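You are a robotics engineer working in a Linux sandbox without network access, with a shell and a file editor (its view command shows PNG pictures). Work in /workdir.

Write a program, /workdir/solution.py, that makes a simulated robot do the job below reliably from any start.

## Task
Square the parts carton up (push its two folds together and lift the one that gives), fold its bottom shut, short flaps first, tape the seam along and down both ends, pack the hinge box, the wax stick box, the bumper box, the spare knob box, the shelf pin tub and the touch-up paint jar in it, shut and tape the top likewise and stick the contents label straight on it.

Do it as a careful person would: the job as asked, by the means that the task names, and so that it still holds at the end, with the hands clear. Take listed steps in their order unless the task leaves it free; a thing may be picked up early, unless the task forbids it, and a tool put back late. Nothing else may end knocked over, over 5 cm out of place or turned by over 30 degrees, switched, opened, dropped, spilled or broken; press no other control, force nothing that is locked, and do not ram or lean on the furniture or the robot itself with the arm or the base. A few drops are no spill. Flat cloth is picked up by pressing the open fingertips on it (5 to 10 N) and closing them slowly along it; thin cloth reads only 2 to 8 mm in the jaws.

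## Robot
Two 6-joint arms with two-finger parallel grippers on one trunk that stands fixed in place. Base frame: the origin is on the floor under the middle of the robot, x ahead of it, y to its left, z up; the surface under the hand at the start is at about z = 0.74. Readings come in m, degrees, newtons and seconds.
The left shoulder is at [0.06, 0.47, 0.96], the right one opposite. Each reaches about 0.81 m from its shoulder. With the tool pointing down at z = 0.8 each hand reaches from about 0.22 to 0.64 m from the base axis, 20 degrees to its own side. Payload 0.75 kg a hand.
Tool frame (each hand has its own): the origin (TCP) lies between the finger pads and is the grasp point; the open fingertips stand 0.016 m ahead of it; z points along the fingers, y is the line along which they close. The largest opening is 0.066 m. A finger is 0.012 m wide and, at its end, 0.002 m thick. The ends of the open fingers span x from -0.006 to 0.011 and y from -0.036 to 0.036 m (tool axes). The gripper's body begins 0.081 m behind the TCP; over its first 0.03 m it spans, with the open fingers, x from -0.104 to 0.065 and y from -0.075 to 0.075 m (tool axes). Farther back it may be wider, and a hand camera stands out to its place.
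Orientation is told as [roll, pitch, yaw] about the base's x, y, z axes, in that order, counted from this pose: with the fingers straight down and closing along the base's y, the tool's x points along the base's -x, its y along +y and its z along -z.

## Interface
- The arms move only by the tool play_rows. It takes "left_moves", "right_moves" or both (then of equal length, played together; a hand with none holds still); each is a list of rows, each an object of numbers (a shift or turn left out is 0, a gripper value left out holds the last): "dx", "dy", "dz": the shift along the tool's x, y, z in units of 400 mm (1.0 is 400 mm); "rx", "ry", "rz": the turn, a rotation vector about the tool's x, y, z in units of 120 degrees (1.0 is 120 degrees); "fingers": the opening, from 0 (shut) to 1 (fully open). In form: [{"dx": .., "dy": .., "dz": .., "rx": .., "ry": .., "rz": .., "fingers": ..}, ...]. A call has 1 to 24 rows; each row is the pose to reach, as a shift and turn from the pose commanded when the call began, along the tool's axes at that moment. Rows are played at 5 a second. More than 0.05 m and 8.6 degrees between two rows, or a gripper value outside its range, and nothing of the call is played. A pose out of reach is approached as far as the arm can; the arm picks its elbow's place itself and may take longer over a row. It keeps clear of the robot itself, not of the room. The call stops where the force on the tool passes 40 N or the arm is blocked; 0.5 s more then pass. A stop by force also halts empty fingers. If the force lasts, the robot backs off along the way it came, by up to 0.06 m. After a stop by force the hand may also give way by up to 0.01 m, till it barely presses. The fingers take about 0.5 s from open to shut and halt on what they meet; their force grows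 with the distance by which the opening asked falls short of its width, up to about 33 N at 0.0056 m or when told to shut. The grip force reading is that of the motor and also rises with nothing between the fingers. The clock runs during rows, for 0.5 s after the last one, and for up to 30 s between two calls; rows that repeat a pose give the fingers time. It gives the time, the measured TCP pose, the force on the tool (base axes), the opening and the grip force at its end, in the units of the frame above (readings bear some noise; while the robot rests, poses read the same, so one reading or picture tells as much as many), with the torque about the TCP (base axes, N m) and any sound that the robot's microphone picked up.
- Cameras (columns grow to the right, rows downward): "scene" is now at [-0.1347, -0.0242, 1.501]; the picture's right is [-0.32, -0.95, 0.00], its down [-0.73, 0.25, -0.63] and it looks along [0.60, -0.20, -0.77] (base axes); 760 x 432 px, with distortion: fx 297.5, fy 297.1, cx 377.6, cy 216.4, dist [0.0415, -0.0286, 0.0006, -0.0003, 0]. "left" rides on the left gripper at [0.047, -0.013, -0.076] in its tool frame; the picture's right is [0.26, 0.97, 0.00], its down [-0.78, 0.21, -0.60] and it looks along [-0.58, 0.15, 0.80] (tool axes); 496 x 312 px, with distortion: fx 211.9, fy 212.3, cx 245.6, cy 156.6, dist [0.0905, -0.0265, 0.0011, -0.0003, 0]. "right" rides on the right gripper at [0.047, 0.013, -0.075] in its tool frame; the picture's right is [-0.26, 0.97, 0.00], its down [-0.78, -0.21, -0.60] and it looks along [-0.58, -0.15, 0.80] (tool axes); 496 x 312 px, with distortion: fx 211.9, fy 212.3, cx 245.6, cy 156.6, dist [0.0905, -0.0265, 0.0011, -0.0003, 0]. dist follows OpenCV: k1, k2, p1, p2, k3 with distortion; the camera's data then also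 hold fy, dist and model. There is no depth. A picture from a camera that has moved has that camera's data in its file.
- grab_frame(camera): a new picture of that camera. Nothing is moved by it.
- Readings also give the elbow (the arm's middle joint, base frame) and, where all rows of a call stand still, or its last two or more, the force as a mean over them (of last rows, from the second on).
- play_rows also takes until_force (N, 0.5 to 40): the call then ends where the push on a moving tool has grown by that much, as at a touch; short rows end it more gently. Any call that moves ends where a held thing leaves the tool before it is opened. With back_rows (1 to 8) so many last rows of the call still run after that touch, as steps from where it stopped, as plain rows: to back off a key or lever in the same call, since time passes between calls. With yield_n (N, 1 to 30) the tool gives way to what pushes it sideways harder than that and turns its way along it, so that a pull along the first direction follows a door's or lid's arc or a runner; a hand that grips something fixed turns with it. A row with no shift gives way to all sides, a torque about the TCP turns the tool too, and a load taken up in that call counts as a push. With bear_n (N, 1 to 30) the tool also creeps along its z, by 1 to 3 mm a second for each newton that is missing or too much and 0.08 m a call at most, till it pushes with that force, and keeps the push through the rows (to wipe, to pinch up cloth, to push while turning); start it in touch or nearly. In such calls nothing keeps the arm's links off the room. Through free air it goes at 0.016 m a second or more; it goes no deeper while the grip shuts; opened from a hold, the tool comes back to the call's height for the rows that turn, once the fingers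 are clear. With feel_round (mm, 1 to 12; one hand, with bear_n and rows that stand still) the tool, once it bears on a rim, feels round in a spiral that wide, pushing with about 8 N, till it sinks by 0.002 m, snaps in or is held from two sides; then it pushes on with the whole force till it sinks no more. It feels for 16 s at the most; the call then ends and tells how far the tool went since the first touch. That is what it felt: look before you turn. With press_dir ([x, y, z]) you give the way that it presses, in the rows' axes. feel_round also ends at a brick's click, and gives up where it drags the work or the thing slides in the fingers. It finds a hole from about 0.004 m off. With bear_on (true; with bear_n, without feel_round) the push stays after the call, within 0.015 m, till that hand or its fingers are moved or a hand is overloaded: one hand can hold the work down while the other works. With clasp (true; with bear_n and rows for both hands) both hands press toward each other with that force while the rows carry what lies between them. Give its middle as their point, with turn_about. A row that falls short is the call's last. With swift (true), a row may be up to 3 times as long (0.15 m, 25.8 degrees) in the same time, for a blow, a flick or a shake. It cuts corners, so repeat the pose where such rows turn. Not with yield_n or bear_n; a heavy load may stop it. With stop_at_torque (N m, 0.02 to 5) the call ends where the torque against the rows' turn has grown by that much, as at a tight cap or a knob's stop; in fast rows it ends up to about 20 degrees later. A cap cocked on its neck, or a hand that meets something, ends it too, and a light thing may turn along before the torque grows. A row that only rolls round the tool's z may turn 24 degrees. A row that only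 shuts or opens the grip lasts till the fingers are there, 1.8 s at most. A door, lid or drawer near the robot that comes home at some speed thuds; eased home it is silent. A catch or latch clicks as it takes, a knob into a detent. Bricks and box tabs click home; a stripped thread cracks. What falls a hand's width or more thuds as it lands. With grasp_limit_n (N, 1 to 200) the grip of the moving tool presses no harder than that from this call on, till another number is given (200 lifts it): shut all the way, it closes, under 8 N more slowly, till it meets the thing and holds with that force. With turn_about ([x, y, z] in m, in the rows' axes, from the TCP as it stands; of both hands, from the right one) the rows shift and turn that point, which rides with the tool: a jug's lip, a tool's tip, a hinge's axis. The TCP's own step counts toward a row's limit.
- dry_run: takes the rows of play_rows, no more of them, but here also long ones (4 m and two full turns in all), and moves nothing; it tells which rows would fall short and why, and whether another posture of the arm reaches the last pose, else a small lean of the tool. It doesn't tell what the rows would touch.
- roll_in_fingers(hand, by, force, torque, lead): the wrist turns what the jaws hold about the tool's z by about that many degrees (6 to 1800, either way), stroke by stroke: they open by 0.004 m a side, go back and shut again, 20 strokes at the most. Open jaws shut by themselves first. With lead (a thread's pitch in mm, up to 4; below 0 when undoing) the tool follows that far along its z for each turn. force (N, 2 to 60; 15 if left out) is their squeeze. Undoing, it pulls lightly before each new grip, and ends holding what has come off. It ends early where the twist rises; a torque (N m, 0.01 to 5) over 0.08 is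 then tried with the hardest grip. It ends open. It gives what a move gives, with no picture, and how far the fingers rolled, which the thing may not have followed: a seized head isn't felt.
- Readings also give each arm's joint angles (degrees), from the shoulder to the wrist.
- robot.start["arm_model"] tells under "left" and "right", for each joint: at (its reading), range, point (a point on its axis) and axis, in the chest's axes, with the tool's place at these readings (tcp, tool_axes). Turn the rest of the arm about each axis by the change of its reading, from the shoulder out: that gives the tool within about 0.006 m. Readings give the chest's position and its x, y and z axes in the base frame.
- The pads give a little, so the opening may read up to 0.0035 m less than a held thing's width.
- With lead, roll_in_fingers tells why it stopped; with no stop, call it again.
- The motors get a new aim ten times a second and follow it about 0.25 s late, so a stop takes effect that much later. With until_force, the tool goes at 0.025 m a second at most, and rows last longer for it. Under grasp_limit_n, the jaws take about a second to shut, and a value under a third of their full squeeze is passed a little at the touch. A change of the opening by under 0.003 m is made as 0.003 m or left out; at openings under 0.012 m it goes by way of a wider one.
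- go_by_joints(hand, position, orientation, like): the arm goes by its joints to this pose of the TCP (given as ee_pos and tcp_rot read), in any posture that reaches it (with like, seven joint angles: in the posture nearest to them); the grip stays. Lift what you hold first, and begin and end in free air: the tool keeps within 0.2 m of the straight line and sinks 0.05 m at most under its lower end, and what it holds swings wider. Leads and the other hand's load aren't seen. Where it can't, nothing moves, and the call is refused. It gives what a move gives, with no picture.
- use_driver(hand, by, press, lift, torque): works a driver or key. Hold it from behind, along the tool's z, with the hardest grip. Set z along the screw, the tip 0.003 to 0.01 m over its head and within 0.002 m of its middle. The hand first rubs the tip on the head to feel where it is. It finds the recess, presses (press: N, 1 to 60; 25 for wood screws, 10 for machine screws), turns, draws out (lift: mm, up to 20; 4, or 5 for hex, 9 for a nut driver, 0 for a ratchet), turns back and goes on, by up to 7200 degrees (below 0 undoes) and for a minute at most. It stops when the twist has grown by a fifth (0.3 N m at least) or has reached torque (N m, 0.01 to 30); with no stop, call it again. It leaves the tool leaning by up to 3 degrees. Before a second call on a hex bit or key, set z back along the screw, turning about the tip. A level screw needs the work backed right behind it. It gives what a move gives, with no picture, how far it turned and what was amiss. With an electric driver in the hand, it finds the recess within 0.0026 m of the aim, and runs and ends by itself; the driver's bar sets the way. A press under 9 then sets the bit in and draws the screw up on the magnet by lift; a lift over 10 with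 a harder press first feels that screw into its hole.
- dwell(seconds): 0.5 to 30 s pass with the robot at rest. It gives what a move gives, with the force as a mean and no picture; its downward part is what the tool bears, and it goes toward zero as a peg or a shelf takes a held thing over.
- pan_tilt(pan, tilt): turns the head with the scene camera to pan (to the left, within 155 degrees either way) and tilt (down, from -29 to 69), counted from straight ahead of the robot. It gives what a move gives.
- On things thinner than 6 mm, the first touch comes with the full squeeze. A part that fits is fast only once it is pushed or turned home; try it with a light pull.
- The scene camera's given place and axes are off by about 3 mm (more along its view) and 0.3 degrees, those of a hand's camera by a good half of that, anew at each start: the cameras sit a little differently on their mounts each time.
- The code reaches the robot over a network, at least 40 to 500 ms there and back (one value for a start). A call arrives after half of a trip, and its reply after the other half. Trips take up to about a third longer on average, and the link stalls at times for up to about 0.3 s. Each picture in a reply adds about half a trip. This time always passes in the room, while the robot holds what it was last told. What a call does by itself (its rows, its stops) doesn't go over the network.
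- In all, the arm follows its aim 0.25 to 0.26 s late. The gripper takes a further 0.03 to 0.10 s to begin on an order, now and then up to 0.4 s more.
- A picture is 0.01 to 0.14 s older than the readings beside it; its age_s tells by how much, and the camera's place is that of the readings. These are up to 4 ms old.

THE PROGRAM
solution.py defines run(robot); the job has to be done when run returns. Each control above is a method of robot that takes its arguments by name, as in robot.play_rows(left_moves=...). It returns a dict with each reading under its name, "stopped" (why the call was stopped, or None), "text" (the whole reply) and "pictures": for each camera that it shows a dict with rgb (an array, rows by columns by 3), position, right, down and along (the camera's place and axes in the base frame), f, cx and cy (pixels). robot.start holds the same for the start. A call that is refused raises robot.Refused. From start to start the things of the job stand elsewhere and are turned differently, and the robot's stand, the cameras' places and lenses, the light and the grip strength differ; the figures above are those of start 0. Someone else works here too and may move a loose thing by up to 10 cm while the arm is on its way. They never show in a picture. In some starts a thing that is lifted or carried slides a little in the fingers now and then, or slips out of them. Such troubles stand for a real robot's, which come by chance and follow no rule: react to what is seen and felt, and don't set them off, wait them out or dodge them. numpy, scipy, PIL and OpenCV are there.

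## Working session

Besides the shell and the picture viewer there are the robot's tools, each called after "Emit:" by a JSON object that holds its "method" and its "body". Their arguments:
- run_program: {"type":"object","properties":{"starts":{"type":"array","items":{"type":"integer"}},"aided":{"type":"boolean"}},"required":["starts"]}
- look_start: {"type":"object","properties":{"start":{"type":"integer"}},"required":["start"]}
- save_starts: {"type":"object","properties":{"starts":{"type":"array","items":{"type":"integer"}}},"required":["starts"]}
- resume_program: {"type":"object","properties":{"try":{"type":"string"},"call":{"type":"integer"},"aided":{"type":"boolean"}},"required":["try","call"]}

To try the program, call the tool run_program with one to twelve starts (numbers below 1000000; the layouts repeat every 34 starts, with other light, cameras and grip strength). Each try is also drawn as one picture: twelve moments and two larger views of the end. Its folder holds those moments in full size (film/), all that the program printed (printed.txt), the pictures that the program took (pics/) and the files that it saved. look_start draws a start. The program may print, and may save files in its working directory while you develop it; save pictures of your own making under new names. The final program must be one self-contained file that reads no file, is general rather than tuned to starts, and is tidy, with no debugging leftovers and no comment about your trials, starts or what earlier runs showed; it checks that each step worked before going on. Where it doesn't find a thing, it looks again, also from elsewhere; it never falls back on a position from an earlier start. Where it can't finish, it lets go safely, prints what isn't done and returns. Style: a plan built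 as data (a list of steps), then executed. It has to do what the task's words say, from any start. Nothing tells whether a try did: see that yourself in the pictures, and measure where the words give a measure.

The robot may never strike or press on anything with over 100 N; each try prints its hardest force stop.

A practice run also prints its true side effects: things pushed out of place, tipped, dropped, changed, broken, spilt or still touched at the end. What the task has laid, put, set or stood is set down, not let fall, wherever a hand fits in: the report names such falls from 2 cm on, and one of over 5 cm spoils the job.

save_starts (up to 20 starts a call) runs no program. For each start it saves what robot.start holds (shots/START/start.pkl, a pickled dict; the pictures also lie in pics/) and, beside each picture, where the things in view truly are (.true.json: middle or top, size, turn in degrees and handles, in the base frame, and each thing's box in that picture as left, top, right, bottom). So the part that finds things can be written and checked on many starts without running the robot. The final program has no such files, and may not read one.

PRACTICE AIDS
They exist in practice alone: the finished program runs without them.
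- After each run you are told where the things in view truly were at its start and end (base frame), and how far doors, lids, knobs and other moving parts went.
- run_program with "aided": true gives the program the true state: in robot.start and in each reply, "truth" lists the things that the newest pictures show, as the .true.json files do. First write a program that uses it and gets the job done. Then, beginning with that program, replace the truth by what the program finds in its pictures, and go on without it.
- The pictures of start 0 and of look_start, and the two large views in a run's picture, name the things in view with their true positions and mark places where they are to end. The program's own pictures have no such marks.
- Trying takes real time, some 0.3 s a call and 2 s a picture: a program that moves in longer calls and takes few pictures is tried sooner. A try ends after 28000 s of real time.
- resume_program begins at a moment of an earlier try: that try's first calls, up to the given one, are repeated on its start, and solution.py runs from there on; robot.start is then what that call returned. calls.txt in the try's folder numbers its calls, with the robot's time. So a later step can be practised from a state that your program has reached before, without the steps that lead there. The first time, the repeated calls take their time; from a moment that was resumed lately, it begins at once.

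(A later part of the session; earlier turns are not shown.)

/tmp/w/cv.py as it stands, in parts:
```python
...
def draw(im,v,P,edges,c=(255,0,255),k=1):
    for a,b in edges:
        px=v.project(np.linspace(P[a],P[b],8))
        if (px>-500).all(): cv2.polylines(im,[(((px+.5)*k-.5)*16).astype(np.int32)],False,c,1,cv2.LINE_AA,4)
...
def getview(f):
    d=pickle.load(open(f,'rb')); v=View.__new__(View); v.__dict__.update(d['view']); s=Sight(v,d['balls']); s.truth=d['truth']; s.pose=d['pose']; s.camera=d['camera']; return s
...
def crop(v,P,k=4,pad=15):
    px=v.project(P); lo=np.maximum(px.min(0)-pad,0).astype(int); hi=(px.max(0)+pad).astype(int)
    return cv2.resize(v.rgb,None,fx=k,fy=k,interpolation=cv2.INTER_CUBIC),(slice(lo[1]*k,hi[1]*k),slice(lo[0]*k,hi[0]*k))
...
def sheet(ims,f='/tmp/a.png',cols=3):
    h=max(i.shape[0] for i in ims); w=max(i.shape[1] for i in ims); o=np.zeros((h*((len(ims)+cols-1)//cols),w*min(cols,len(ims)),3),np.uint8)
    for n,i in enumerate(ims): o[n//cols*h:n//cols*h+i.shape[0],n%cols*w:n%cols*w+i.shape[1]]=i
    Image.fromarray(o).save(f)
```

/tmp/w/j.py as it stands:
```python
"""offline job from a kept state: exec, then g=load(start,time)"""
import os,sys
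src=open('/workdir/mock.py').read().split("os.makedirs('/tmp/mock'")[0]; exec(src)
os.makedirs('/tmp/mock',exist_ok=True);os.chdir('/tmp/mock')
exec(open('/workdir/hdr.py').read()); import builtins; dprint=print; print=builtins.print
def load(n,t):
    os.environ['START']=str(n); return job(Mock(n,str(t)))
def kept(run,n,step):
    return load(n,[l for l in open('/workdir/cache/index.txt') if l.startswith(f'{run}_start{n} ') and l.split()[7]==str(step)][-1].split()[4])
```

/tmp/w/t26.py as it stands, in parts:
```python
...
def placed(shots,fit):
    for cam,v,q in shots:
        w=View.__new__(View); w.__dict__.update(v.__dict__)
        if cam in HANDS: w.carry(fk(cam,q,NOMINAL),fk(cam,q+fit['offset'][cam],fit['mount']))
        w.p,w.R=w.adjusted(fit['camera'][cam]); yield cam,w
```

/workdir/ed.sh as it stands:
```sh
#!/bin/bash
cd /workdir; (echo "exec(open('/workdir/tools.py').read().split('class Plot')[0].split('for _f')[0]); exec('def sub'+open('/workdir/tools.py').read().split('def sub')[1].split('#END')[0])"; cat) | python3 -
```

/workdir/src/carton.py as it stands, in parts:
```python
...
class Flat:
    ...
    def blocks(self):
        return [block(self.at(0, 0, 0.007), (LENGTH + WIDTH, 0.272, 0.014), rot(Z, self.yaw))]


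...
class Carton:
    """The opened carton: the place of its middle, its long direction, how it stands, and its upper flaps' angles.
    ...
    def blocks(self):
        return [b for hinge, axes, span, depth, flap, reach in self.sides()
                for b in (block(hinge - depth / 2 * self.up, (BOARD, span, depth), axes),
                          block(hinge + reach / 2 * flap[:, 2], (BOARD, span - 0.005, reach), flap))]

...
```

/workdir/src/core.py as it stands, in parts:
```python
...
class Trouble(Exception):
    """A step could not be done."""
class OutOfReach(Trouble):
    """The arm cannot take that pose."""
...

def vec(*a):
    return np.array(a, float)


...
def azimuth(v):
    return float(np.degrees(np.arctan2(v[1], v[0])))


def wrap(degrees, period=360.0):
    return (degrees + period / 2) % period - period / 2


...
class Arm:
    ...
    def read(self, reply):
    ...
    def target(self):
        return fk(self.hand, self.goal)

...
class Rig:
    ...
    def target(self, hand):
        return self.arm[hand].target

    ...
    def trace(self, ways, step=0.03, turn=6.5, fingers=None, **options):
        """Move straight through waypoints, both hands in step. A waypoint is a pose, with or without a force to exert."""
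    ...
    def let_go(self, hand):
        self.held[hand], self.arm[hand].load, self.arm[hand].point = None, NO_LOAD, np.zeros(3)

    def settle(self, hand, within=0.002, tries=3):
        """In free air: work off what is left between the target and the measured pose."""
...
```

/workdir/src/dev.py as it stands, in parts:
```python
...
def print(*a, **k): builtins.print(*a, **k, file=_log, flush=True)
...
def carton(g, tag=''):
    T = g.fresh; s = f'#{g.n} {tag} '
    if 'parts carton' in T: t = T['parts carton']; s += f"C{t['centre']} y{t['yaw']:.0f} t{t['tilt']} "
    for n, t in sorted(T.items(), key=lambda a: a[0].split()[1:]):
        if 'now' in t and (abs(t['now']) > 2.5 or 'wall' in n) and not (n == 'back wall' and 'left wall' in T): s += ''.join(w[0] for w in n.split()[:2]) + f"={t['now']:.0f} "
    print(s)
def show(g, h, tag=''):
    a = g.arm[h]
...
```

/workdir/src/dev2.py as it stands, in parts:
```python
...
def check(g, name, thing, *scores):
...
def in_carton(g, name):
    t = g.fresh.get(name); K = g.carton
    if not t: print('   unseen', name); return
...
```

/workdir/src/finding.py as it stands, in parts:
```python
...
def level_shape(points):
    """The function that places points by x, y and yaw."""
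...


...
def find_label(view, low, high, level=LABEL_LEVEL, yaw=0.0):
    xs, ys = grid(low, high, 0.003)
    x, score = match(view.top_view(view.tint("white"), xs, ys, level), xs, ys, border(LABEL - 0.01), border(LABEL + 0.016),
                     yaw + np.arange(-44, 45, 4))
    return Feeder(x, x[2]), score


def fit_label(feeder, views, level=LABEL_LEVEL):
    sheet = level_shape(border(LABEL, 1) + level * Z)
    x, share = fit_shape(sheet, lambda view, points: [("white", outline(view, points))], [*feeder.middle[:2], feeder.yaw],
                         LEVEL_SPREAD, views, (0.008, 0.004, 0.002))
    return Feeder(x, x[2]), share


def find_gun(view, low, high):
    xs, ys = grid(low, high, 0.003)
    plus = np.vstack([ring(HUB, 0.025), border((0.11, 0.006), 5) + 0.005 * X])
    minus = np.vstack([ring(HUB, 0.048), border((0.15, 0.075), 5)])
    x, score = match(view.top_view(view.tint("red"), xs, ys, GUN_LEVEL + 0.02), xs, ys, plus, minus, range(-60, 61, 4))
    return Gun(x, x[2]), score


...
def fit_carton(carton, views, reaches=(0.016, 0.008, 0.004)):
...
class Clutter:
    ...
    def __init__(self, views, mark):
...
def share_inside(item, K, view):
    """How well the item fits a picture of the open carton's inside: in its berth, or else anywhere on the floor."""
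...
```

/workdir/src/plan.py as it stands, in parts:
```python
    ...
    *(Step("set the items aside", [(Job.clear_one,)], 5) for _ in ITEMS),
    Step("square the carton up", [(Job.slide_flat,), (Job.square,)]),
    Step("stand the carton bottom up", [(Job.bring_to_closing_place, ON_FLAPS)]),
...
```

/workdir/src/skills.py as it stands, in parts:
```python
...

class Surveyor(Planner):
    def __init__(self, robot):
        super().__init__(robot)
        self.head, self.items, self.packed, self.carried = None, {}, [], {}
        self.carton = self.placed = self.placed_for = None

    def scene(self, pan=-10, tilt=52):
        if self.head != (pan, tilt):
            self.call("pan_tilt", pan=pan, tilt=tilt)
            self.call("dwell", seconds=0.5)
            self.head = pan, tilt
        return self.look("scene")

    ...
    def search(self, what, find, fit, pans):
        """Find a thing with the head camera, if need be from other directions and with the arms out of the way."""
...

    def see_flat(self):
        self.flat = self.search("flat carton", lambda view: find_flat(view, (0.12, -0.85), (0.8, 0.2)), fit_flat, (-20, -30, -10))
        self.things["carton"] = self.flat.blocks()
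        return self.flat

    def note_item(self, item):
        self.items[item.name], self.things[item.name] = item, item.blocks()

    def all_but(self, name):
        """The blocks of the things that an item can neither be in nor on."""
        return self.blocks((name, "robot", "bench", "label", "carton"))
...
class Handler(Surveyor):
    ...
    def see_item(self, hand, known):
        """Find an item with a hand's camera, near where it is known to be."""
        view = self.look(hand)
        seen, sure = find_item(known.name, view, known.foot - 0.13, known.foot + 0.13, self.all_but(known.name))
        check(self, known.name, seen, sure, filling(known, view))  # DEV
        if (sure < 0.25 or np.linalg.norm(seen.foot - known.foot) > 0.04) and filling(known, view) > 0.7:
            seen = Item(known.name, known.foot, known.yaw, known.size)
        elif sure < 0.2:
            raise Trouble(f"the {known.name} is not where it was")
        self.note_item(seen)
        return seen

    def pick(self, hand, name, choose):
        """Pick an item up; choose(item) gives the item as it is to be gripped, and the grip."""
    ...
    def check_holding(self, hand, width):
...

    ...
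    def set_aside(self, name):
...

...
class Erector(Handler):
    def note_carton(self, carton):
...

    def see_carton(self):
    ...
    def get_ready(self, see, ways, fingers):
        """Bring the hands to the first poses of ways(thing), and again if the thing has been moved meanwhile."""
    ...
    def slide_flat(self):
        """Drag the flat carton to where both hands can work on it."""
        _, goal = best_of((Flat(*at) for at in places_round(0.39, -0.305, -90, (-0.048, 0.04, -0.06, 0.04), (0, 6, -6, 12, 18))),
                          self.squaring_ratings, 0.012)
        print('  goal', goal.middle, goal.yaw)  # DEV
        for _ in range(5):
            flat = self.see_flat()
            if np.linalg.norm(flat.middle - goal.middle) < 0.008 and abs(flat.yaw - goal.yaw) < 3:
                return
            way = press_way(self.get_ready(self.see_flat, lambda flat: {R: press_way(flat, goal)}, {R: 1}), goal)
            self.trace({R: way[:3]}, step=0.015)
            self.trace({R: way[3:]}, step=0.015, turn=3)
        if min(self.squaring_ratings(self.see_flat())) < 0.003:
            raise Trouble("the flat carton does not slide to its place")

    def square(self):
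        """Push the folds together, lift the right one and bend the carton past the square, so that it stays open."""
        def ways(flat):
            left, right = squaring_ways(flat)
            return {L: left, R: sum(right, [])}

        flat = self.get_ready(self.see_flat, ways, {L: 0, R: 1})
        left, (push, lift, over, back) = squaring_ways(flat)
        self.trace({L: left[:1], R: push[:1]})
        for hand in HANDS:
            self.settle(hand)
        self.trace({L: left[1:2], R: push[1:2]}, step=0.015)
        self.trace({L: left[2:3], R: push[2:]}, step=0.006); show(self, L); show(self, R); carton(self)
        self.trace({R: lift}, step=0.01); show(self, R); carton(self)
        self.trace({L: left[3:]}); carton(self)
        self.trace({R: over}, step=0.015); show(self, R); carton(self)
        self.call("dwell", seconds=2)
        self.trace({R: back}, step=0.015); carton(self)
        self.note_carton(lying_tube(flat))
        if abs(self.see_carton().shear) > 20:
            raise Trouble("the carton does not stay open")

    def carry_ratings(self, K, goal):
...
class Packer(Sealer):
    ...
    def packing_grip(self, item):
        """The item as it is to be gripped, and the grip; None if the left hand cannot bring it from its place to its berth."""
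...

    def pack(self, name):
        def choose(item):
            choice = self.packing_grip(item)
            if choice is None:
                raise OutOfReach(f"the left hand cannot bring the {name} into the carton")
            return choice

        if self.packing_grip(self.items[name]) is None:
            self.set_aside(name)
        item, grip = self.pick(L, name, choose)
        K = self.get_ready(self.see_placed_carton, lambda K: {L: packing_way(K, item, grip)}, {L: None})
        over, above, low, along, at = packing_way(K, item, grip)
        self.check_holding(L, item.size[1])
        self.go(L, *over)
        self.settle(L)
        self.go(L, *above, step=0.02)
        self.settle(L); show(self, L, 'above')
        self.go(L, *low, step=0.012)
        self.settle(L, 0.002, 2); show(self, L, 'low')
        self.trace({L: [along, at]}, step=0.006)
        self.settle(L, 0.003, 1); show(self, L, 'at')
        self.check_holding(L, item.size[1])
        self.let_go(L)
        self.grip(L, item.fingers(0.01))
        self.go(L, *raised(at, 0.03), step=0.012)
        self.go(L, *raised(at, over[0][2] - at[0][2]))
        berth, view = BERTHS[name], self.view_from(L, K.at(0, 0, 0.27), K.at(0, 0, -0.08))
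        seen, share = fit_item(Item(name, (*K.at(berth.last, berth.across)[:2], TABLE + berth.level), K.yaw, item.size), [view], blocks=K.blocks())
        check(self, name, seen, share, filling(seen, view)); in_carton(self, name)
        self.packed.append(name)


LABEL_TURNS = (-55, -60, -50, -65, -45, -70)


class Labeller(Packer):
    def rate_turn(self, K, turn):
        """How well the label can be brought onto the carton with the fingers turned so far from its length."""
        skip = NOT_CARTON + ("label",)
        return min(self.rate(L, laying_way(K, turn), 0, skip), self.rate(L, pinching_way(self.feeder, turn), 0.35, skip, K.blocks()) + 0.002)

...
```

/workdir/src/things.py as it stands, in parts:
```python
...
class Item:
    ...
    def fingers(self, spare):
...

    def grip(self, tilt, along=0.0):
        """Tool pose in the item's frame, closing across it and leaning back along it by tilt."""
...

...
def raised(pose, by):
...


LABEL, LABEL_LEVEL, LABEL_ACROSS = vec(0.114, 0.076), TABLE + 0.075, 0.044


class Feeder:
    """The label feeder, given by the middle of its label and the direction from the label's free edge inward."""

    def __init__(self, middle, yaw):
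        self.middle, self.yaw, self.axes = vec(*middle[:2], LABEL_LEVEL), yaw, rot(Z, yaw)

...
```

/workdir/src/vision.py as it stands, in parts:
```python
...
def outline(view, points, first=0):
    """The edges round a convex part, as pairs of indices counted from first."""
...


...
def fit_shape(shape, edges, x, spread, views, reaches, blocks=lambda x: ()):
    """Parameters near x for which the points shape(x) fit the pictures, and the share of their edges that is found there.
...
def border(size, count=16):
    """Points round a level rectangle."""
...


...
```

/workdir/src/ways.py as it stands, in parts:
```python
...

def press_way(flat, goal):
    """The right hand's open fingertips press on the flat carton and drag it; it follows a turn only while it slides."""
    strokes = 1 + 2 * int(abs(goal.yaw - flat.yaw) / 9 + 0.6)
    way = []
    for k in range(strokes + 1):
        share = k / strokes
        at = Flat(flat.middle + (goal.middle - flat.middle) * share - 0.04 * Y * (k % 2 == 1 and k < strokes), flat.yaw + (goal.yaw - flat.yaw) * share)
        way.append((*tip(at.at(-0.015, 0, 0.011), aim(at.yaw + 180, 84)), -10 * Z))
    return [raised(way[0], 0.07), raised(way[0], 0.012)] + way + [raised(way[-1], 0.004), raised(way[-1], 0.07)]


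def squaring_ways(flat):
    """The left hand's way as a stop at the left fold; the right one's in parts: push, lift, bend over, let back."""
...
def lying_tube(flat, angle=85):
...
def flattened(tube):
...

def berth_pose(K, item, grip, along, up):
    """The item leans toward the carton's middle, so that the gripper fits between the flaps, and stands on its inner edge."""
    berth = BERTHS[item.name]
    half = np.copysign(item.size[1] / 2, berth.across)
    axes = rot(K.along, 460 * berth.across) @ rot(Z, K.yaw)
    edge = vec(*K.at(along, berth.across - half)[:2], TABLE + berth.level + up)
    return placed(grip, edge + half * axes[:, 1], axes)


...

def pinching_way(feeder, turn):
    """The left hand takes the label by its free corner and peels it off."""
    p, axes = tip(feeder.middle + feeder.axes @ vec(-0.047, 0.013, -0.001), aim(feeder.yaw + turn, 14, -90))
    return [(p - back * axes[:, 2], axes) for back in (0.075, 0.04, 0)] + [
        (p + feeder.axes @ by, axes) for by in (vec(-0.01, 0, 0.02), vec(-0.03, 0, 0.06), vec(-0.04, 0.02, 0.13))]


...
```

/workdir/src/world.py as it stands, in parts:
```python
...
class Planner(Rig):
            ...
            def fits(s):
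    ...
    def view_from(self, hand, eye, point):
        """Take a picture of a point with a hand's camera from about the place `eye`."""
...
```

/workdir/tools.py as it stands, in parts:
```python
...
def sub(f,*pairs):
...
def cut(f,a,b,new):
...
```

```bash
cd /workdir && ./ed.sh <<'E'
sub('core',('''def vec(*a):''','''class Missing(Trouble):
    """A thing is not where it was."""


def vec(*a):'''))
cut('ways','def berth_pose','def pinching_way','''def berth_pose(K, item, grip, along, up, inset=0.0):
    """The item leans toward the carton's middle, so that the gripper fits between the flaps, and stands on its inner edge."""
    berth = BERTHS[item.name]
    half = np.copysign(item.size[1] / 2, berth.across)
    axes = rot(K.along, 460 * berth.across) @ rot(Z, K.yaw)
    edge = vec(*K.at(along, berth.across * (1 - inset) - half)[:2], TABLE + berth.level + up)
    return placed(grip, edge + half * axes[:, 1], axes)


def packing_way(K, item, grip, inset=0.25):
    """Over the carton, in between the flaps (nearer to the middle by inset), down, along to the berth, down onto it."""
    berth = BERTHS[item.name]
    entry = berth_pose(K, item, grip, berth.first, max(0.014, 0.055 - berth.level), inset)
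    return [(vec(*entry[0][:2], 0.985), entry[1]), entry] + [
        berth_pose(K, item, grip, along, up) for along, up in ((berth.first, 0.009), (berth.last, 0.008), (berth.last, -0.001))]


''')
sub('ways',('def press_way(flat, goal):','def press_way(flat, goal, force=10):'),("aim(at.yaw + 180, 84)), -10 * Z))","aim(at.yaw + 180, 84)), -force * Z))"))
sub('skills',('raise Trouble(f"the {known.name} is not where it was")','raise Missing(f"the {known.name} is not where it was")'),
('''    def see_flat(self):
        self.flat = self.search(''','''    def see_flat(self):
        """Find the carton lying flat or, once its fold has been lifted, opened by any angle."""
        if self.lifted:
            view = self.scene(-20)
            tube, share = max((fit_carton(lying_tube(self.flat, angle), [view]) for angle in (85, 65, 45, 22)), key=lambda fit: fit[1])
            check(self, "carton", tube, share)  # DEV
            if share > 0.8 and tube.shear < 80:
                self.flat, self.things["carton"] = flattened(tube), tube.blocks()
                return self.flat
        self.flat = self.search('''),
('''        self.carton = self.placed = self.placed_for = None
''','''        self.carton = self.placed = self.placed_for = None
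'''),
('''class Surveyor(Planner):
''','''class Surveyor(Planner):
    lifted = False

'''),
('''        for _ in range(5):
            flat = self.see_flat()
            if np.linalg.norm(flat.middle - goal.middle) < 0.008 and abs(flat.yaw - goal.yaw) < 3:
                return
            way = press_way(self.get_ready(self.see_flat, lambda flat: {R: press_way(flat, goal)}, {R: 1}), goal)
''','''        for force in (10, 10, 12, 15, 18):
            flat = self.see_flat()
            if flat.angle > 10 or np.linalg.norm(flat.middle - goal.middle) < 0.008 and abs(flat.yaw - goal.yaw) < 3:
                return
            way = press_way(self.get_ready(self.see_flat, lambda flat: {R: press_way(flat, goal)}, {R: 1}), goal, force)
'''),
('''        flat = self.get_ready(self.see_flat, ways, {L: 0, R: 1})
        left, (push, lift, over, back) = squaring_ways(flat)
''','''        if self.flat.angle > 70:
            return
        left, (push, lift, over, back) = squaring_ways(self.get_ready(self.see_flat, ways, {L: 0, R: 1}))
'''),
('''        self.trace({L: left[2:3], R: push[2:]}, step=0.006); show(self, L); show(self, R); carton(self)
''','''        self.lifted = True
        self.trace({L: left[2:3], R: push[2:]}, step=0.006); show(self, L); show(self, R); carton(self)
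'''),
('''        self.note_carton(lying_tube(flat))
        if abs(self.see_carton().shear) > 20:
            raise Trouble("the carton does not stay open")
''','''
    def check_square(self):
        flat = self.see_flat()
        if flat.angle <= 70:
            raise Trouble("the carton does not stay open")
        self.note_carton(lying_tube(flat, flat.angle))
'''))
cut('skills','    def pack(self, name):','LABEL_TURNS =','''    def pack(self, name):
        def choose(item):
            choice = self.packing_grip(item)
            if choice is None:
                raise OutOfReach(f"the left hand cannot bring the {name} into the carton")
            return choice

        try:
            if self.packing_grip(self.items[name]) is None:
                self.set_aside(name)
            self.put_in(*self.pick(L, name, choose))
        except Missing as trouble:
            print("Looking into the carton, as", trouble)
        K = self.carton
        share = share_inside(self.items[name], K, self.view_from(L, K.at(0, 0, 0.27), K.at(0, 0, -0.08))); print('  inside', share); in_carton(self, name)
        if share < 0.55:
            raise Trouble(f"the {name} is not in the carton")
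        self.things.pop(name, None)
        self.packed.append(name)

    def lower_in(self, way):
        """Lower the held item between the flaps; if something is in the way, go up again."""
        self.go(L, *way[0])
        self.settle(L)
        for pose in way[1:3]:
            if not self.go(L, *pose, step=0.012) or self.lag(L) > 0.016:
                show(self, L, 'blocked')  # DEV
                self.go(L, vec(*self.target(L)[0][:2], way[0][0][2]), step=0.015)
                return False
            self.settle(L, 0.002, 2); show(self, L, 'in')
        return True

    def put_in(self, item, grip):
        for inset in (0.25, 0.45, 0.05):
            K = self.get_ready(self.see_placed_carton, lambda K: {L: packing_way(K, item, grip, inset)}, {L: None})
            way = packing_way(K, item, grip, inset)
            self.check_holding(L, item.size[1])
            if self.lower_in(way):
                break
        else:
            raise Trouble(f"the way into the carton is blocked for the {item.name}")
        self.trace({L: way[3:]}, step=0.006)
        self.settle(L, 0.003, 1); show(self, L, 'at')
        self.check_holding(L, item.size[1])
        self.let_go(L)
        self.grip(L, item.fingers(0.01))
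        self.go(L, *raised(way[-1], 0.03), step=0.012)
        self.go(L, *raised(way[-1], way[0][0][2] - way[-1][0][2]))


''')
sub('plan',('[(Job.slide_flat,), (Job.square,)])','[(Job.slide_flat,), (Job.square,), (Job.check_square,)], 5)'))
E
grep -h "label\|^0\.\|turn" runs/085_start10/log.txt | tail -32; grep -h " above l\| low l" runs/08[45]_start*/log.txt | sed 's/.* e\[/e[/; s/dq.*F/F/' | awk '{print}' | python3 -c "
import sys,re,numpy as np
e=[np.linalg.norm([float(x) for x in re.search(r'e\[(.*?)\]',l)[1].split()]) for l in sys.stdin]; print(np.sort(e).round())"
```

```text
#67 see label [-1.  1.] 1 [0.76 1.  ]
== 12 turn the carton over t=995 real 957
KEEP 12 turn the carton over time 1056.8 n 458
== 21 stick the label on t=1868 real 1497
#835 see label [ 1. -0.] 2 [0.67 0.91]
  turn -45 0.008664456775212171
#842 see label [ 1. -0.] 2 [0.67 0.91]
#845 see label [-1.  1.] 1 [0.76 1.  ]
0.0013
#853 label u-104 a259 z76 yaw45 tilt28 [ 47. 103.]
#858 label u15 a44 z95 yaw-1 tilt22 [ 74. 115.]
#861 label u4 a43 z12 yaw-1 tilt12 [ 1. 23.]
#865 label u3 a44 z12 yaw-1 tilt21 [ 1. 23.]
#868 label u1 a44 z3 yaw-1 tilt5 [1. 5.]
#870 label u1 a44 z2 yaw-1 tilt0 [1. 2.]
#871 label u-1 a44 z2 yaw-0 tilt0 [1. 2.]
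#872 label u-2 a44 z2 yaw-0 tilt0 [1. 2.]
#873 label u-3 a45 z2 yaw-0 tilt0 [1. 2.]
#879 label u2 a44 z2 yaw-1 tilt0 [1. 2.]
KEEP 21 stick the label on time 1968.0 n 879
[ 0.  0.  0.  0.  0.  0.  0.  0.  0.  1.  1.  1.  1.  1.  1.  1.  1.  1.
  1.  1.  1.  1.  1.  1.  1.  1.  1.  1.  1.  1.  1.  1.  1.  1.  1.  1.
  1.  1.  1.  1.  1.  1.  1.  1.  1.  1.  1.  1.  1.  1.  1.  1.  1.  1.
  1.  2.  2.  2.  2.  2.  2.  2.  2.  2.  2.  2.  2.  2.  2.  2.  2.  2.
  2.  2.  2.  2.  2.  2.  2.  2.  2.  2.  2.  2.  2.  2.  3.  3.  4.  5.
  6. 24.]
```

```bash
cd /workdir && ls runs/085_start10/views | tail -8 && python3 - <<'E'
exec(open('/tmp/w/cv.py').read())
ims=[]
for s in (10,13):
    fs=sorted(glob.glob(f'/workdir/runs/085_start{s}/views/*'))[-6:]
    for f in fs:
        v=getview(f); print(f, [k for k in v.truth if 'label' in k])
    for f in (fs[1],fs[3],fs[-1]):
        v=getview(f)
        if v.camera=='scene': im,sl=crop(v,np.array([[.25,-.3,.74],[.7,.15,.9],[.25,.15,.74],[.6,-.3,.9]]),2,10); ims.append(im[sl])
        else: ims.append(v.rgb)
sheet(ims,cols=3)
E
```

```text
0842s.pkl
0845s.pkl
0847l.pkl
0856s.pkl
0858s.pkl
0879s.pkl
0880s.pkl
0881s.pkl
/workdir/runs/085_start10/views/0847l.pkl ['contents label', 'label feeder']
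/workdir/runs/085_start10/views/0856s.pkl ['contents label', 'label feeder']
/workdir/runs/085_start10/views/0858s.pkl ['contents label', 'label feeder']
/workdir/runs/085_start10/views/0879s.pkl ['contents label']
/workdir/runs/085_start10/views/0880s.pkl ['contents label']
/workdir/runs/085_start10/views/0881s.pkl ['contents label']
/workdir/runs/085_start13/views/0794l.pkl ['contents label', 'label feeder']
/workdir/runs/085_start13/views/0800s.pkl ['contents label', 'label feeder']
/workdir/runs/085_start13/views/0802s.pkl ['contents label', 'label feeder']
/workdir/runs/085_start13/views/0826s.pkl ['contents label']
/workdir/runs/085_start13/views/0827s.pkl ['contents label']
/workdir/runs/085_start13/views/0828s.pkl ['contents label']
```

View /tmp/a.png

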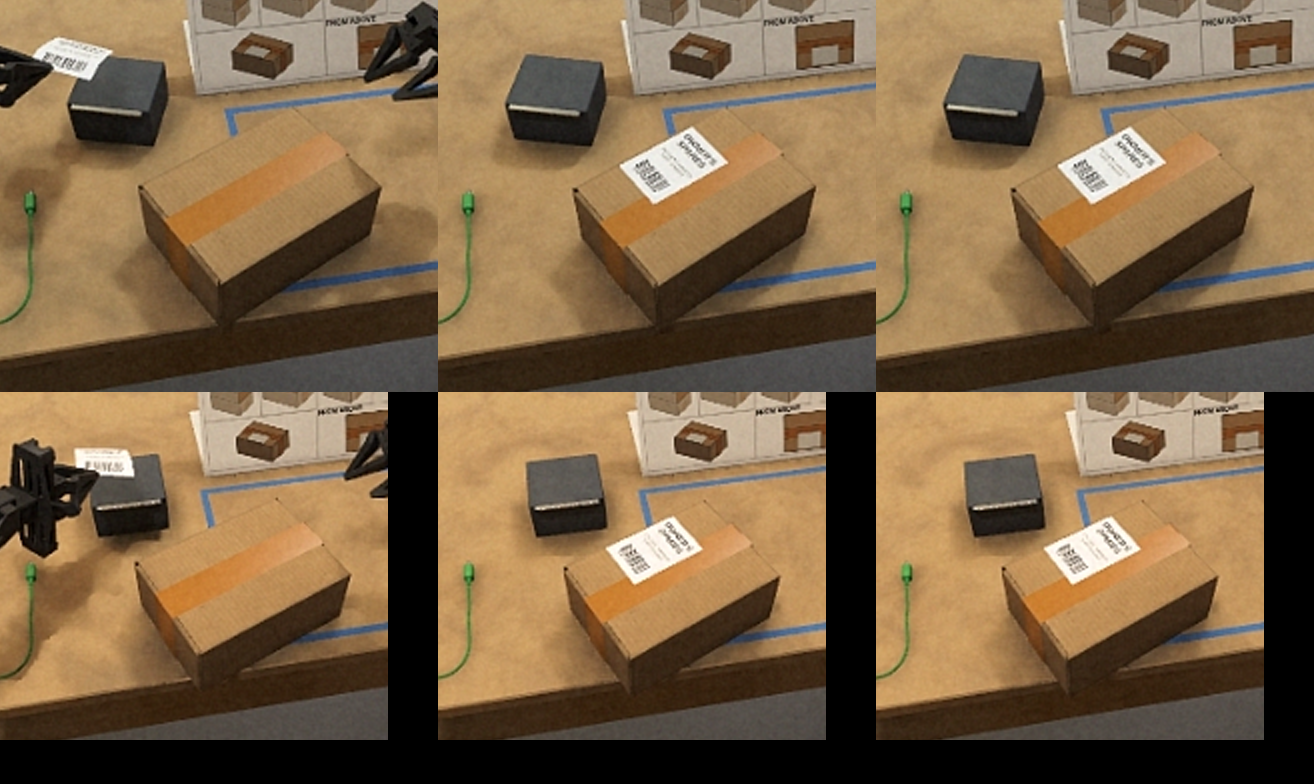

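```bash
cd /workdir && python3 - <<'E'
s=open('/workdir/src/finding.py').read()
s=s.replace('''def find_gun(view''','''def fit_hanging_label(held, view):
    """The label that droops from the fingers, given and returned as if it were level, and how well it fits."""
    def sheet(x):
        slopes = np.radians(x[3]) * (1 - np.linspace(1, 0, 8) ** 3)
        spine = np.cumsum(np.vstack([-LABEL[0] / 2 * X, LABEL[0] / 8 * np.column_stack([np.cos(slopes), 0 * slopes, -np.sin(slopes)])]), 0)
        points = np.vstack([spine + LABEL[1] / 2 * Y, spine[::-1] - LABEL[1] / 2 * Y]) - PINCH
        return vec(x[0], x[1], held.middle[2]) + (PINCH + points @ rot(X, x[4]).T) @ rot(Z, x[2]).T

    def guess(turn, droop):
        return [*(held.middle + (held.axes - rot(Z, held.yaw + turn)) @ PINCH)[:2], held.yaw + turn, droop, 0]

    x, share = max((fit_shape(sheet, lambda view, points: [("white", outline(view, points))], guess(turn, droop),
                              vec(0.01, 0.01, 10, 15, 4), [view], (0.012, 0.006, 0.003))
                    for turn in (0, -12, 12, -25, 25) for droop in (25, 45)), key=lambda fit: fit[1])
    print(x.round(3))  # DEV
    return Feeder(x, x[2], held.middle[2]), share


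def find_gun(view''')
s=s.replace('''def fit_label(feeder, views, level=LABEL_LEVEL):
    sheet = level_shape(border(LABEL, 1) + level * Z)''','''def fit_label(feeder, views):
    sheet = level_shape(border(LABEL, 1) + feeder.middle[2] * Z)''').replace('''LEVEL_SPREAD, views, (0.008, 0.004, 0.002))
    return Feeder(x, x[2]), share''','''LEVEL_SPREAD, views, (0.008, 0.004, 0.002))
    return Feeder(x, x[2], feeder.middle[2]), share''').replace("    return Feeder(x, x[2]), score","    return Feeder(x, x[2], level), score")
open('/workdir/src/finding.py','w').write(s)
s=open('/workdir/src/things.py').read()
s=s.replace("vec(0.114, 0.076), TABLE + 0.075, 0.044\n","vec(0.114, 0.076), TABLE + 0.075, 0.044\nPINCH = vec(-0.047, 0.013, 0)\n").replace('''    def __init__(self, middle, yaw):
        self.middle, self.yaw, self.axes = vec(*middle[:2], LABEL_LEVEL), yaw, rot(Z, yaw)''','''    def __init__(self, middle, yaw, level):
        self.middle, self.yaw, self.axes = vec(*middle[:2], level), yaw, rot(Z, yaw)''')
open('/workdir/src/things.py','w').write(s)
E
cat > /tmp/w/t34.py <<'E'
exec(open('/tmp/w/cv.py').read())
import re
ims=[]
for run in sorted(glob.glob('/workdir/runs/08[45]_start*')):
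    log=open(run+'/log.txt').read()
    if 'KEEP 21' not in log: continue
    part=log[log.index('== 21'):]; turn=float(re.search(r'turn (-?\d+)',part)[1])
    L_=re.findall(r'#(\d+) label u(-?\d+) a(-?\d+) z(-?\d+) yaw(-?\d+)',part); n=int(L_[1][0])
    v=getview(f'{run}/views/{n:04d}s.pkl'); p,T=v.pose[L]; tipp=p+.016*T[:,2]; yaw=azimuth(T[:,2])-turn
    held=Feeder(tipp-rot(Z,yaw)@PINCH,yaw,tipp[2]); seen,sh=fit_hanging_label(held,v)
    t=v.truth['contents label']
    print(run[-11:],turn,'d',((seen.middle-held.middle)@held.axes*1000).round(),'dyaw',round(seen.yaw-held.yaw,1),'true dyaw',round(wrap(t['yaw']+90-held.yaw),1),round(sh,2),'final',L_[-1][1:])
    v=getview(f'{run}/views/{int(L_[-1][0]):04d}s.pkl'); mm=re.findall(r'see carton at \[ *([-\d.]+) +([-\d.]+) *\] ([-\d.]+)',part)[-1]; K=Carton((float(mm[0]),float(mm[1])),float(mm[2]),UPRIGHT)
    top=K.at(0,0,.002)[2]; f,sc=find_label(v,K.centre-.13,K.centre+.13,top,K.yaw); f,sh=fit_label(f,[v]); print('    final',((f.middle-K.at(0,0))@rot(Z,K.yaw)*1000).round(),round(f.yaw-K.yaw,1),round(sc,2),round(sh,2))
E
python3 /tmp/w/t34.py; grep -h "^\[" /tmp/mock/log.txt | head
```

```text
[  0.416  -0.179 -68.093  22.954   5.77 ]
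084_start18 -45.0 d [1. 0. 0.] dyaw -2.3 true dyaw -0.2 0.85 final ('2', '45', '2', '0')
    final [ 0. 44.  2.] 0.2 0.94 1.0
[  0.429  -0.088 -70.335  21.01    6.669]
/084_start2 -45.0 d [0. 0. 0.] dyaw -4.2 true dyaw -0.9 1.0 final ('2', '45', '2', '0')
    final [ 2. 46.  2.] -0.6 0.92 1.0
[  0.415  -0.084 -67.63   22.71    5.643]
/084_start6 -45.0 d [-0.  2.  0.] dyaw -3.3 true dyaw -0.7 0.97 final ('-2', '45', '2', '-1')
    final [-1. 46.  2.] -0.1 0.96 0.97
[  0.447  -0.122 -66.612  20.639   3.71 ]
085_start10 -45.0 d [-2. -1.  0.] dyaw -3.0 true dyaw -1.4 0.76 final ('2', '44', '2', '-1')
    final [-1. 44.  2.] -0.2 0.95 0.97
[  0.428  -0.137 -74.722  20.939   3.187]
085_start13 -45.0 d [-1. -2.  0.] dyaw -6.6 true dyaw -0.9 1.0 final ('1', '47', '2', '-0')
    final [ 0. 46.  2.] 0.7 0.95 0.96
[  0.45   -0.108 -72.358  22.198   4.338]
085_start16 -45.0 d [ 1. -2.  0.] dyaw -8.4 true dyaw -0.0 0.96 final ('2', '45', '2', '0')
    final [ 2. 43.  2.] 0.1 0.91 1.0
```

```bash
cd /workdir && ./ed.sh <<'E'
cut('finding','def fit_hanging_label','def find_gun','''def fit_hanging_label(pinch, axes, view):
    """How far the label has pivoted between the fingertips at pinch from these axes, and how well it fits; it droops."""
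    def sheet(x):
        slopes = np.radians(x[4]) * (1 - np.linspace(1, 0, 8) ** 2)
        spine = np.cumsum(np.vstack([-LABEL[0] / 2 * X, LABEL[0] / 8 * np.column_stack([np.cos(slopes), 0 * slopes, -np.sin(slopes)])]), 0)
        points = np.vstack([spine + LABEL[1] / 2 * Y, spine[::-1] - LABEL[1] / 2 * Y]) - PINCH
        return pinch + x[:3] + points @ (axes @ rot(Z, x[3])).T

    def edges(view, points):
        return [("white", [(k, (k + way) % 18) for k in range(18) for way in [1]])]

    x, share = max((fit_shape(sheet, lambda view, points: [("white", outline(view, points))], [0, 0, 0, pivot, droop],
                              vec(0.005, 0.005, 0.003, 10, 15), [view], (0.012, 0.006, 0.003))
                    for pivot in (0, -12, 12, -25, 25) for droop in (25, 45)), key=lambda fit: fit[1])
    print(x.round(3))  # DEV
    return x[3], share


''')
E
python3 - <<'E'
s=open('/tmp/w/t34.py').read()
a=s.index("    held=Feeder"); b=s.index("    v=getview(f'{run}/views/{int(L_")
s=s[:a]+"""    axes=T@aim(turn,14,-90).T; pv,sh=fit_hanging_label(tipp,axes,v); t=v.truth['contents label']
    print(run[-11:],turn,'pivot',round(pv,1),'true',round(wrap(t['yaw']+90-yaw),1),round(sh,2),t['tilt'])
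    im,sl=crop(v,tipp+np.array([[-.03,-.12,0],[.1,.05,0]]),6,15); ims.append(im[sl])
sheet(ims)
"""
open('/tmp/w/t35.py','w').write(s)
E
python3 /tmp/w/t35.py
```

```text
[ 0.004  0.     0.001 -7.258 32.242]
084_start18 -45.0 pivot -7.3 true -0.2 0.72 23
[ 0.004  0.     0.002 -9.268 29.976]
/084_start2 -45.0 pivot -9.3 true -0.9 0.88 23
[ 0.005  0.002  0.002 -7.909 31.877]
/084_start6 -45.0 pivot -7.9 true -0.7 0.77 23
[-0.     0.001 -0.    -4.925 30.343]
085_start10 -45.0 pivot -4.9 true -1.4 0.68 22
[  0.005   0.      0.002 -10.532  30.211]
085_start13 -45.0 pivot -10.5 true -0.9 0.85 23
[  0.005  -0.      0.002 -11.196  30.32 ]
085_start16 -45.0 pivot -11.2 true -0.0 0.85 23
```

View /tmp/a.png

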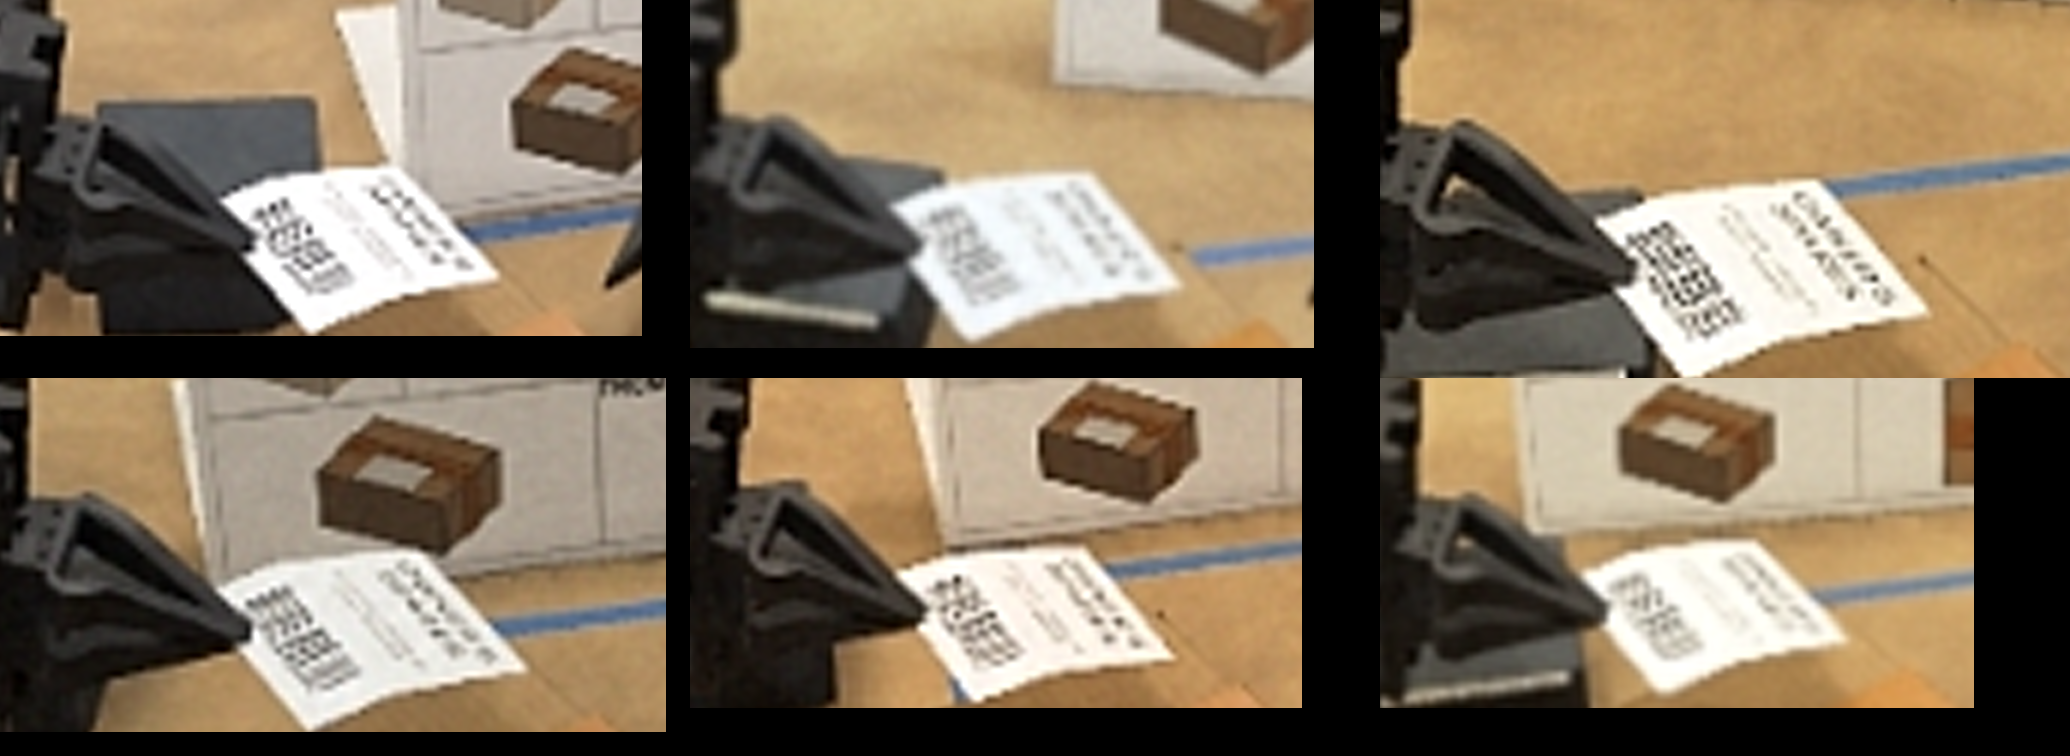

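```bash
cd /workdir && ./ed.sh <<'E'
cut('finding','def fit_hanging_label','def find_gun','''def fit_hanging_label(pinch, axes, view):
    """How far the label has pivoted from these axes between the fingertips at pinch, and how well it fits; it droops."""
    def sheet(x):
        thirds = [LABEL[0] / 3 * rot(Y, slope) @ X for slope in x[4:]]
        spine = np.cumsum([-LABEL[0] / 2 * X] + thirds, 0)
        points = np.vstack([spine + LABEL[1] / 2 * Y, spine[::-1] - LABEL[1] / 2 * Y]) - PINCH
        return pinch + x[:3] + points @ (axes @ rot(Z, x[3])).T

    x, share = max((fit_shape(sheet, lambda view, points: [("white", [(k, (k + 1) % 8) for k in range(8)])], [0, 0, 0, pivot, 10, 30, 40],
                              vec(0.005, 0.005, 0.003, 10, 10, 10, 10), [view], (0.012, 0.006, 0.003))
                    for pivot in (0, -12, 12, -25, 25)), key=lambda fit: fit[1])
    print(x.round(3))  # DEV
    return x[3], share


''')
E
python3 /tmp/w/t35.py
```

```text
[ 0.002  0.     0.001 -6.474  1.558 28.003 33.517]
084_start18 -45.0 pivot -6.5 true -0.2 0.54 23
[-0.004 -0.003 -0.001 -7.45   8.447 16.662 32.369]
/084_start2 -45.0 pivot -7.4 true -0.9 0.65 23
[-0.004 -0.002 -0.001 -5.543  6.679 18.511 34.619]
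/084_start6 -45.0 pivot -5.5 true -0.7 0.63 23
[-0.005 -0.002 -0.002 -6.037  7.331 18.429 33.141]
085_start10 -45.0 pivot -6.0 true -1.4 0.64 22
[  0.001  -0.001   0.001 -10.802   2.832  21.91   32.138]
085_start13 -45.0 pivot -10.8 true -0.9 0.75 23
[-0.002 -0.002 -0.    -7.788  6.354 22.644 28.52 ]
085_start16 -45.0 pivot -7.8 true -0.0 0.64 23
```

```bash
cd /workdir && python3 - <<'E'
s=open('/tmp/w/t35.py').read()
s=s.replace("6,15); ims.append(im[sl])","""6,15)
    def sh_(x):
        thirds = [LABEL[0] / 3 * rot(Y, slope) @ X for slope in x[4:]]
        spine = np.cumsum([-LABEL[0] / 2 * X] + thirds, 0)
        points = np.vstack([spine + LABEL[1] / 2 * Y, spine[::-1] - LABEL[1] / 2 * Y]) - PINCH
        return tipp + x[:3] + points @ (axes @ rot(Z, x[3])).T
    draw(im,v,sh_(np.array([0,0,0,0,10,30,40.])),[(k,(k+1)%8) for k in range(8)],(255,0,255),6); print(t['size'],(axes.T@(np.array(t['centre'])-tipp)*1000).round(),t['foot_top_z'],tipp[2].round(3)); ims.append(im[sl])""")
open('/tmp/w/t36.py','w').write(s)
E
python3 /tmp/w/t36.py
```

```text
[ 0.002  0.     0.001 -6.474  1.558 28.003 33.517]
084_start18 -45.0 pivot -6.5 true -0.2 0.54 23
[0.076, 0.114, 0.0] [ 44. -11. -22.] [0.908, 0.952] 0.948
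[-0.004 -0.003 -0.001 -7.45   8.447 16.662 32.369]
/084_start2 -45.0 pivot -7.4 true -0.9 0.65 23
[0.076, 0.114, 0.0] [ 43. -11. -21.] [0.908, 0.951] 0.947
[-0.004 -0.002 -0.001 -5.543  6.679 18.511 34.619]
/084_start6 -45.0 pivot -5.5 true -0.7 0.63 23
[0.076, 0.114, 0.0] [ 40. -10. -20.] [0.907, 0.95] 0.945
[-0.005 -0.002 -0.002 -6.037  7.331 18.429 33.141]
085_start10 -45.0 pivot -6.0 true -1.4 0.64 22
[0.076, 0.114, 0.0] [ 44. -10. -21.] [0.916, 0.958] 0.953
[  0.001  -0.001   0.001 -10.802   2.832  21.91   32.138]
085_start13 -45.0 pivot -10.8 true -0.9 0.75 23
[0.076, 0.114, 0.0] [ 42. -10. -21.] [0.905, 0.949] 0.945
[-0.002 -0.002 -0.    -7.788  6.354 22.644 28.52 ]
085_start16 -45.0 pivot -7.8 true -0.0 0.64 23
[0.076, 0.114, 0.0] [ 43.  -9. -22.] [0.907, 0.95] 0.946
```

View /tmp/a.png

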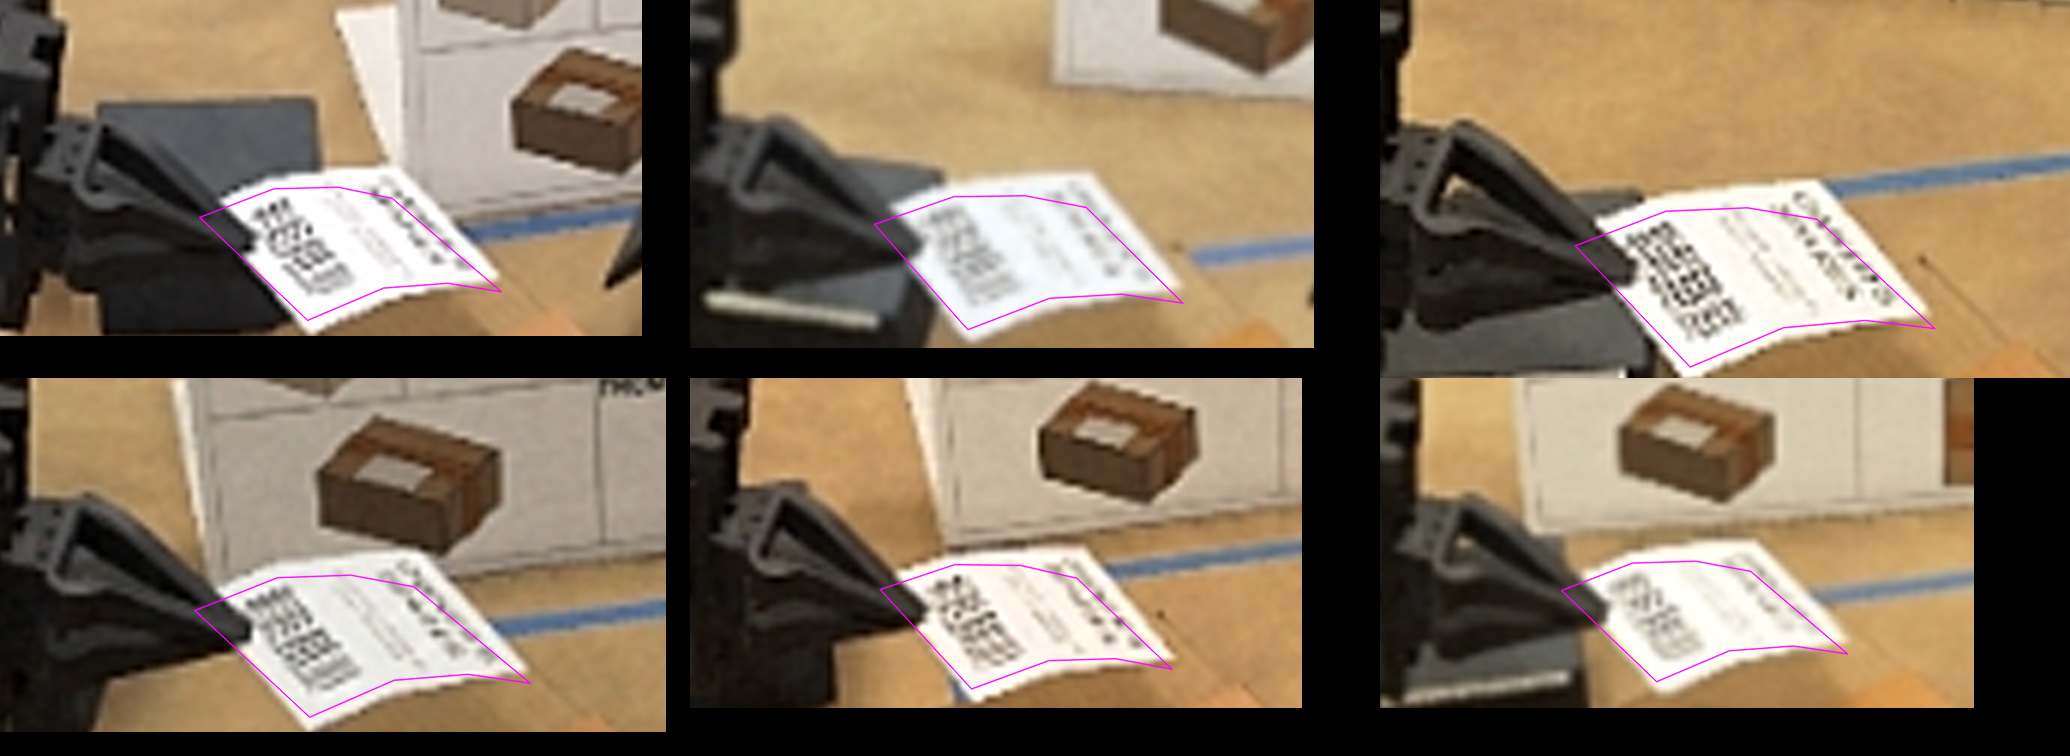

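```bash
cd /workdir && ./ed.sh <<'E'
sub('finding',('for slope in x[4:]]','for slope in x[5:]]'),('(axes @ rot(Z, x[3])).T','(axes @ rot(Z, x[3]) @ rot(X, x[4])).T'),('pivot, 10, 30, 40]','pivot, 10, 10, 28, 34]'),('0.003, 10, 10, 10, 10)','0.003, 10, 8, 5, 5, 5)'))
E
python3 /tmp/w/t35.py
```

```text
[ 0.001 -0.003  0.001 -5.533 13.203  7.548 24.573 31.606]
084_start18 -45.0 pivot -5.5 true -0.2 0.88 23
[ 0.001 -0.001  0.001 -4.953 15.482  6.65  24.944 30.562]
/084_start2 -45.0 pivot -5.0 true -0.9 1.0 23
[ 0.001 -0.     0.001 -4.098 13.338  6.974 25.899 30.803]
/084_start6 -45.0 pivot -4.1 true -0.7 0.94 23
[-0.001 -0.001  0.    -4.119 11.966  7.239 24.005 30.291]
085_start10 -45.0 pivot -4.1 true -1.4 0.75 22
[-0.    -0.001  0.001 -4.723 12.017  8.01  24.88  29.62 ]
085_start13 -45.0 pivot -4.7 true -0.9 1.0 23
[ 0.    -0.002  0.001 -4.77  14.447  7.564 25.398 30.538]
085_start16 -45.0 pivot -4.8 true -0.0 1.0 23
```

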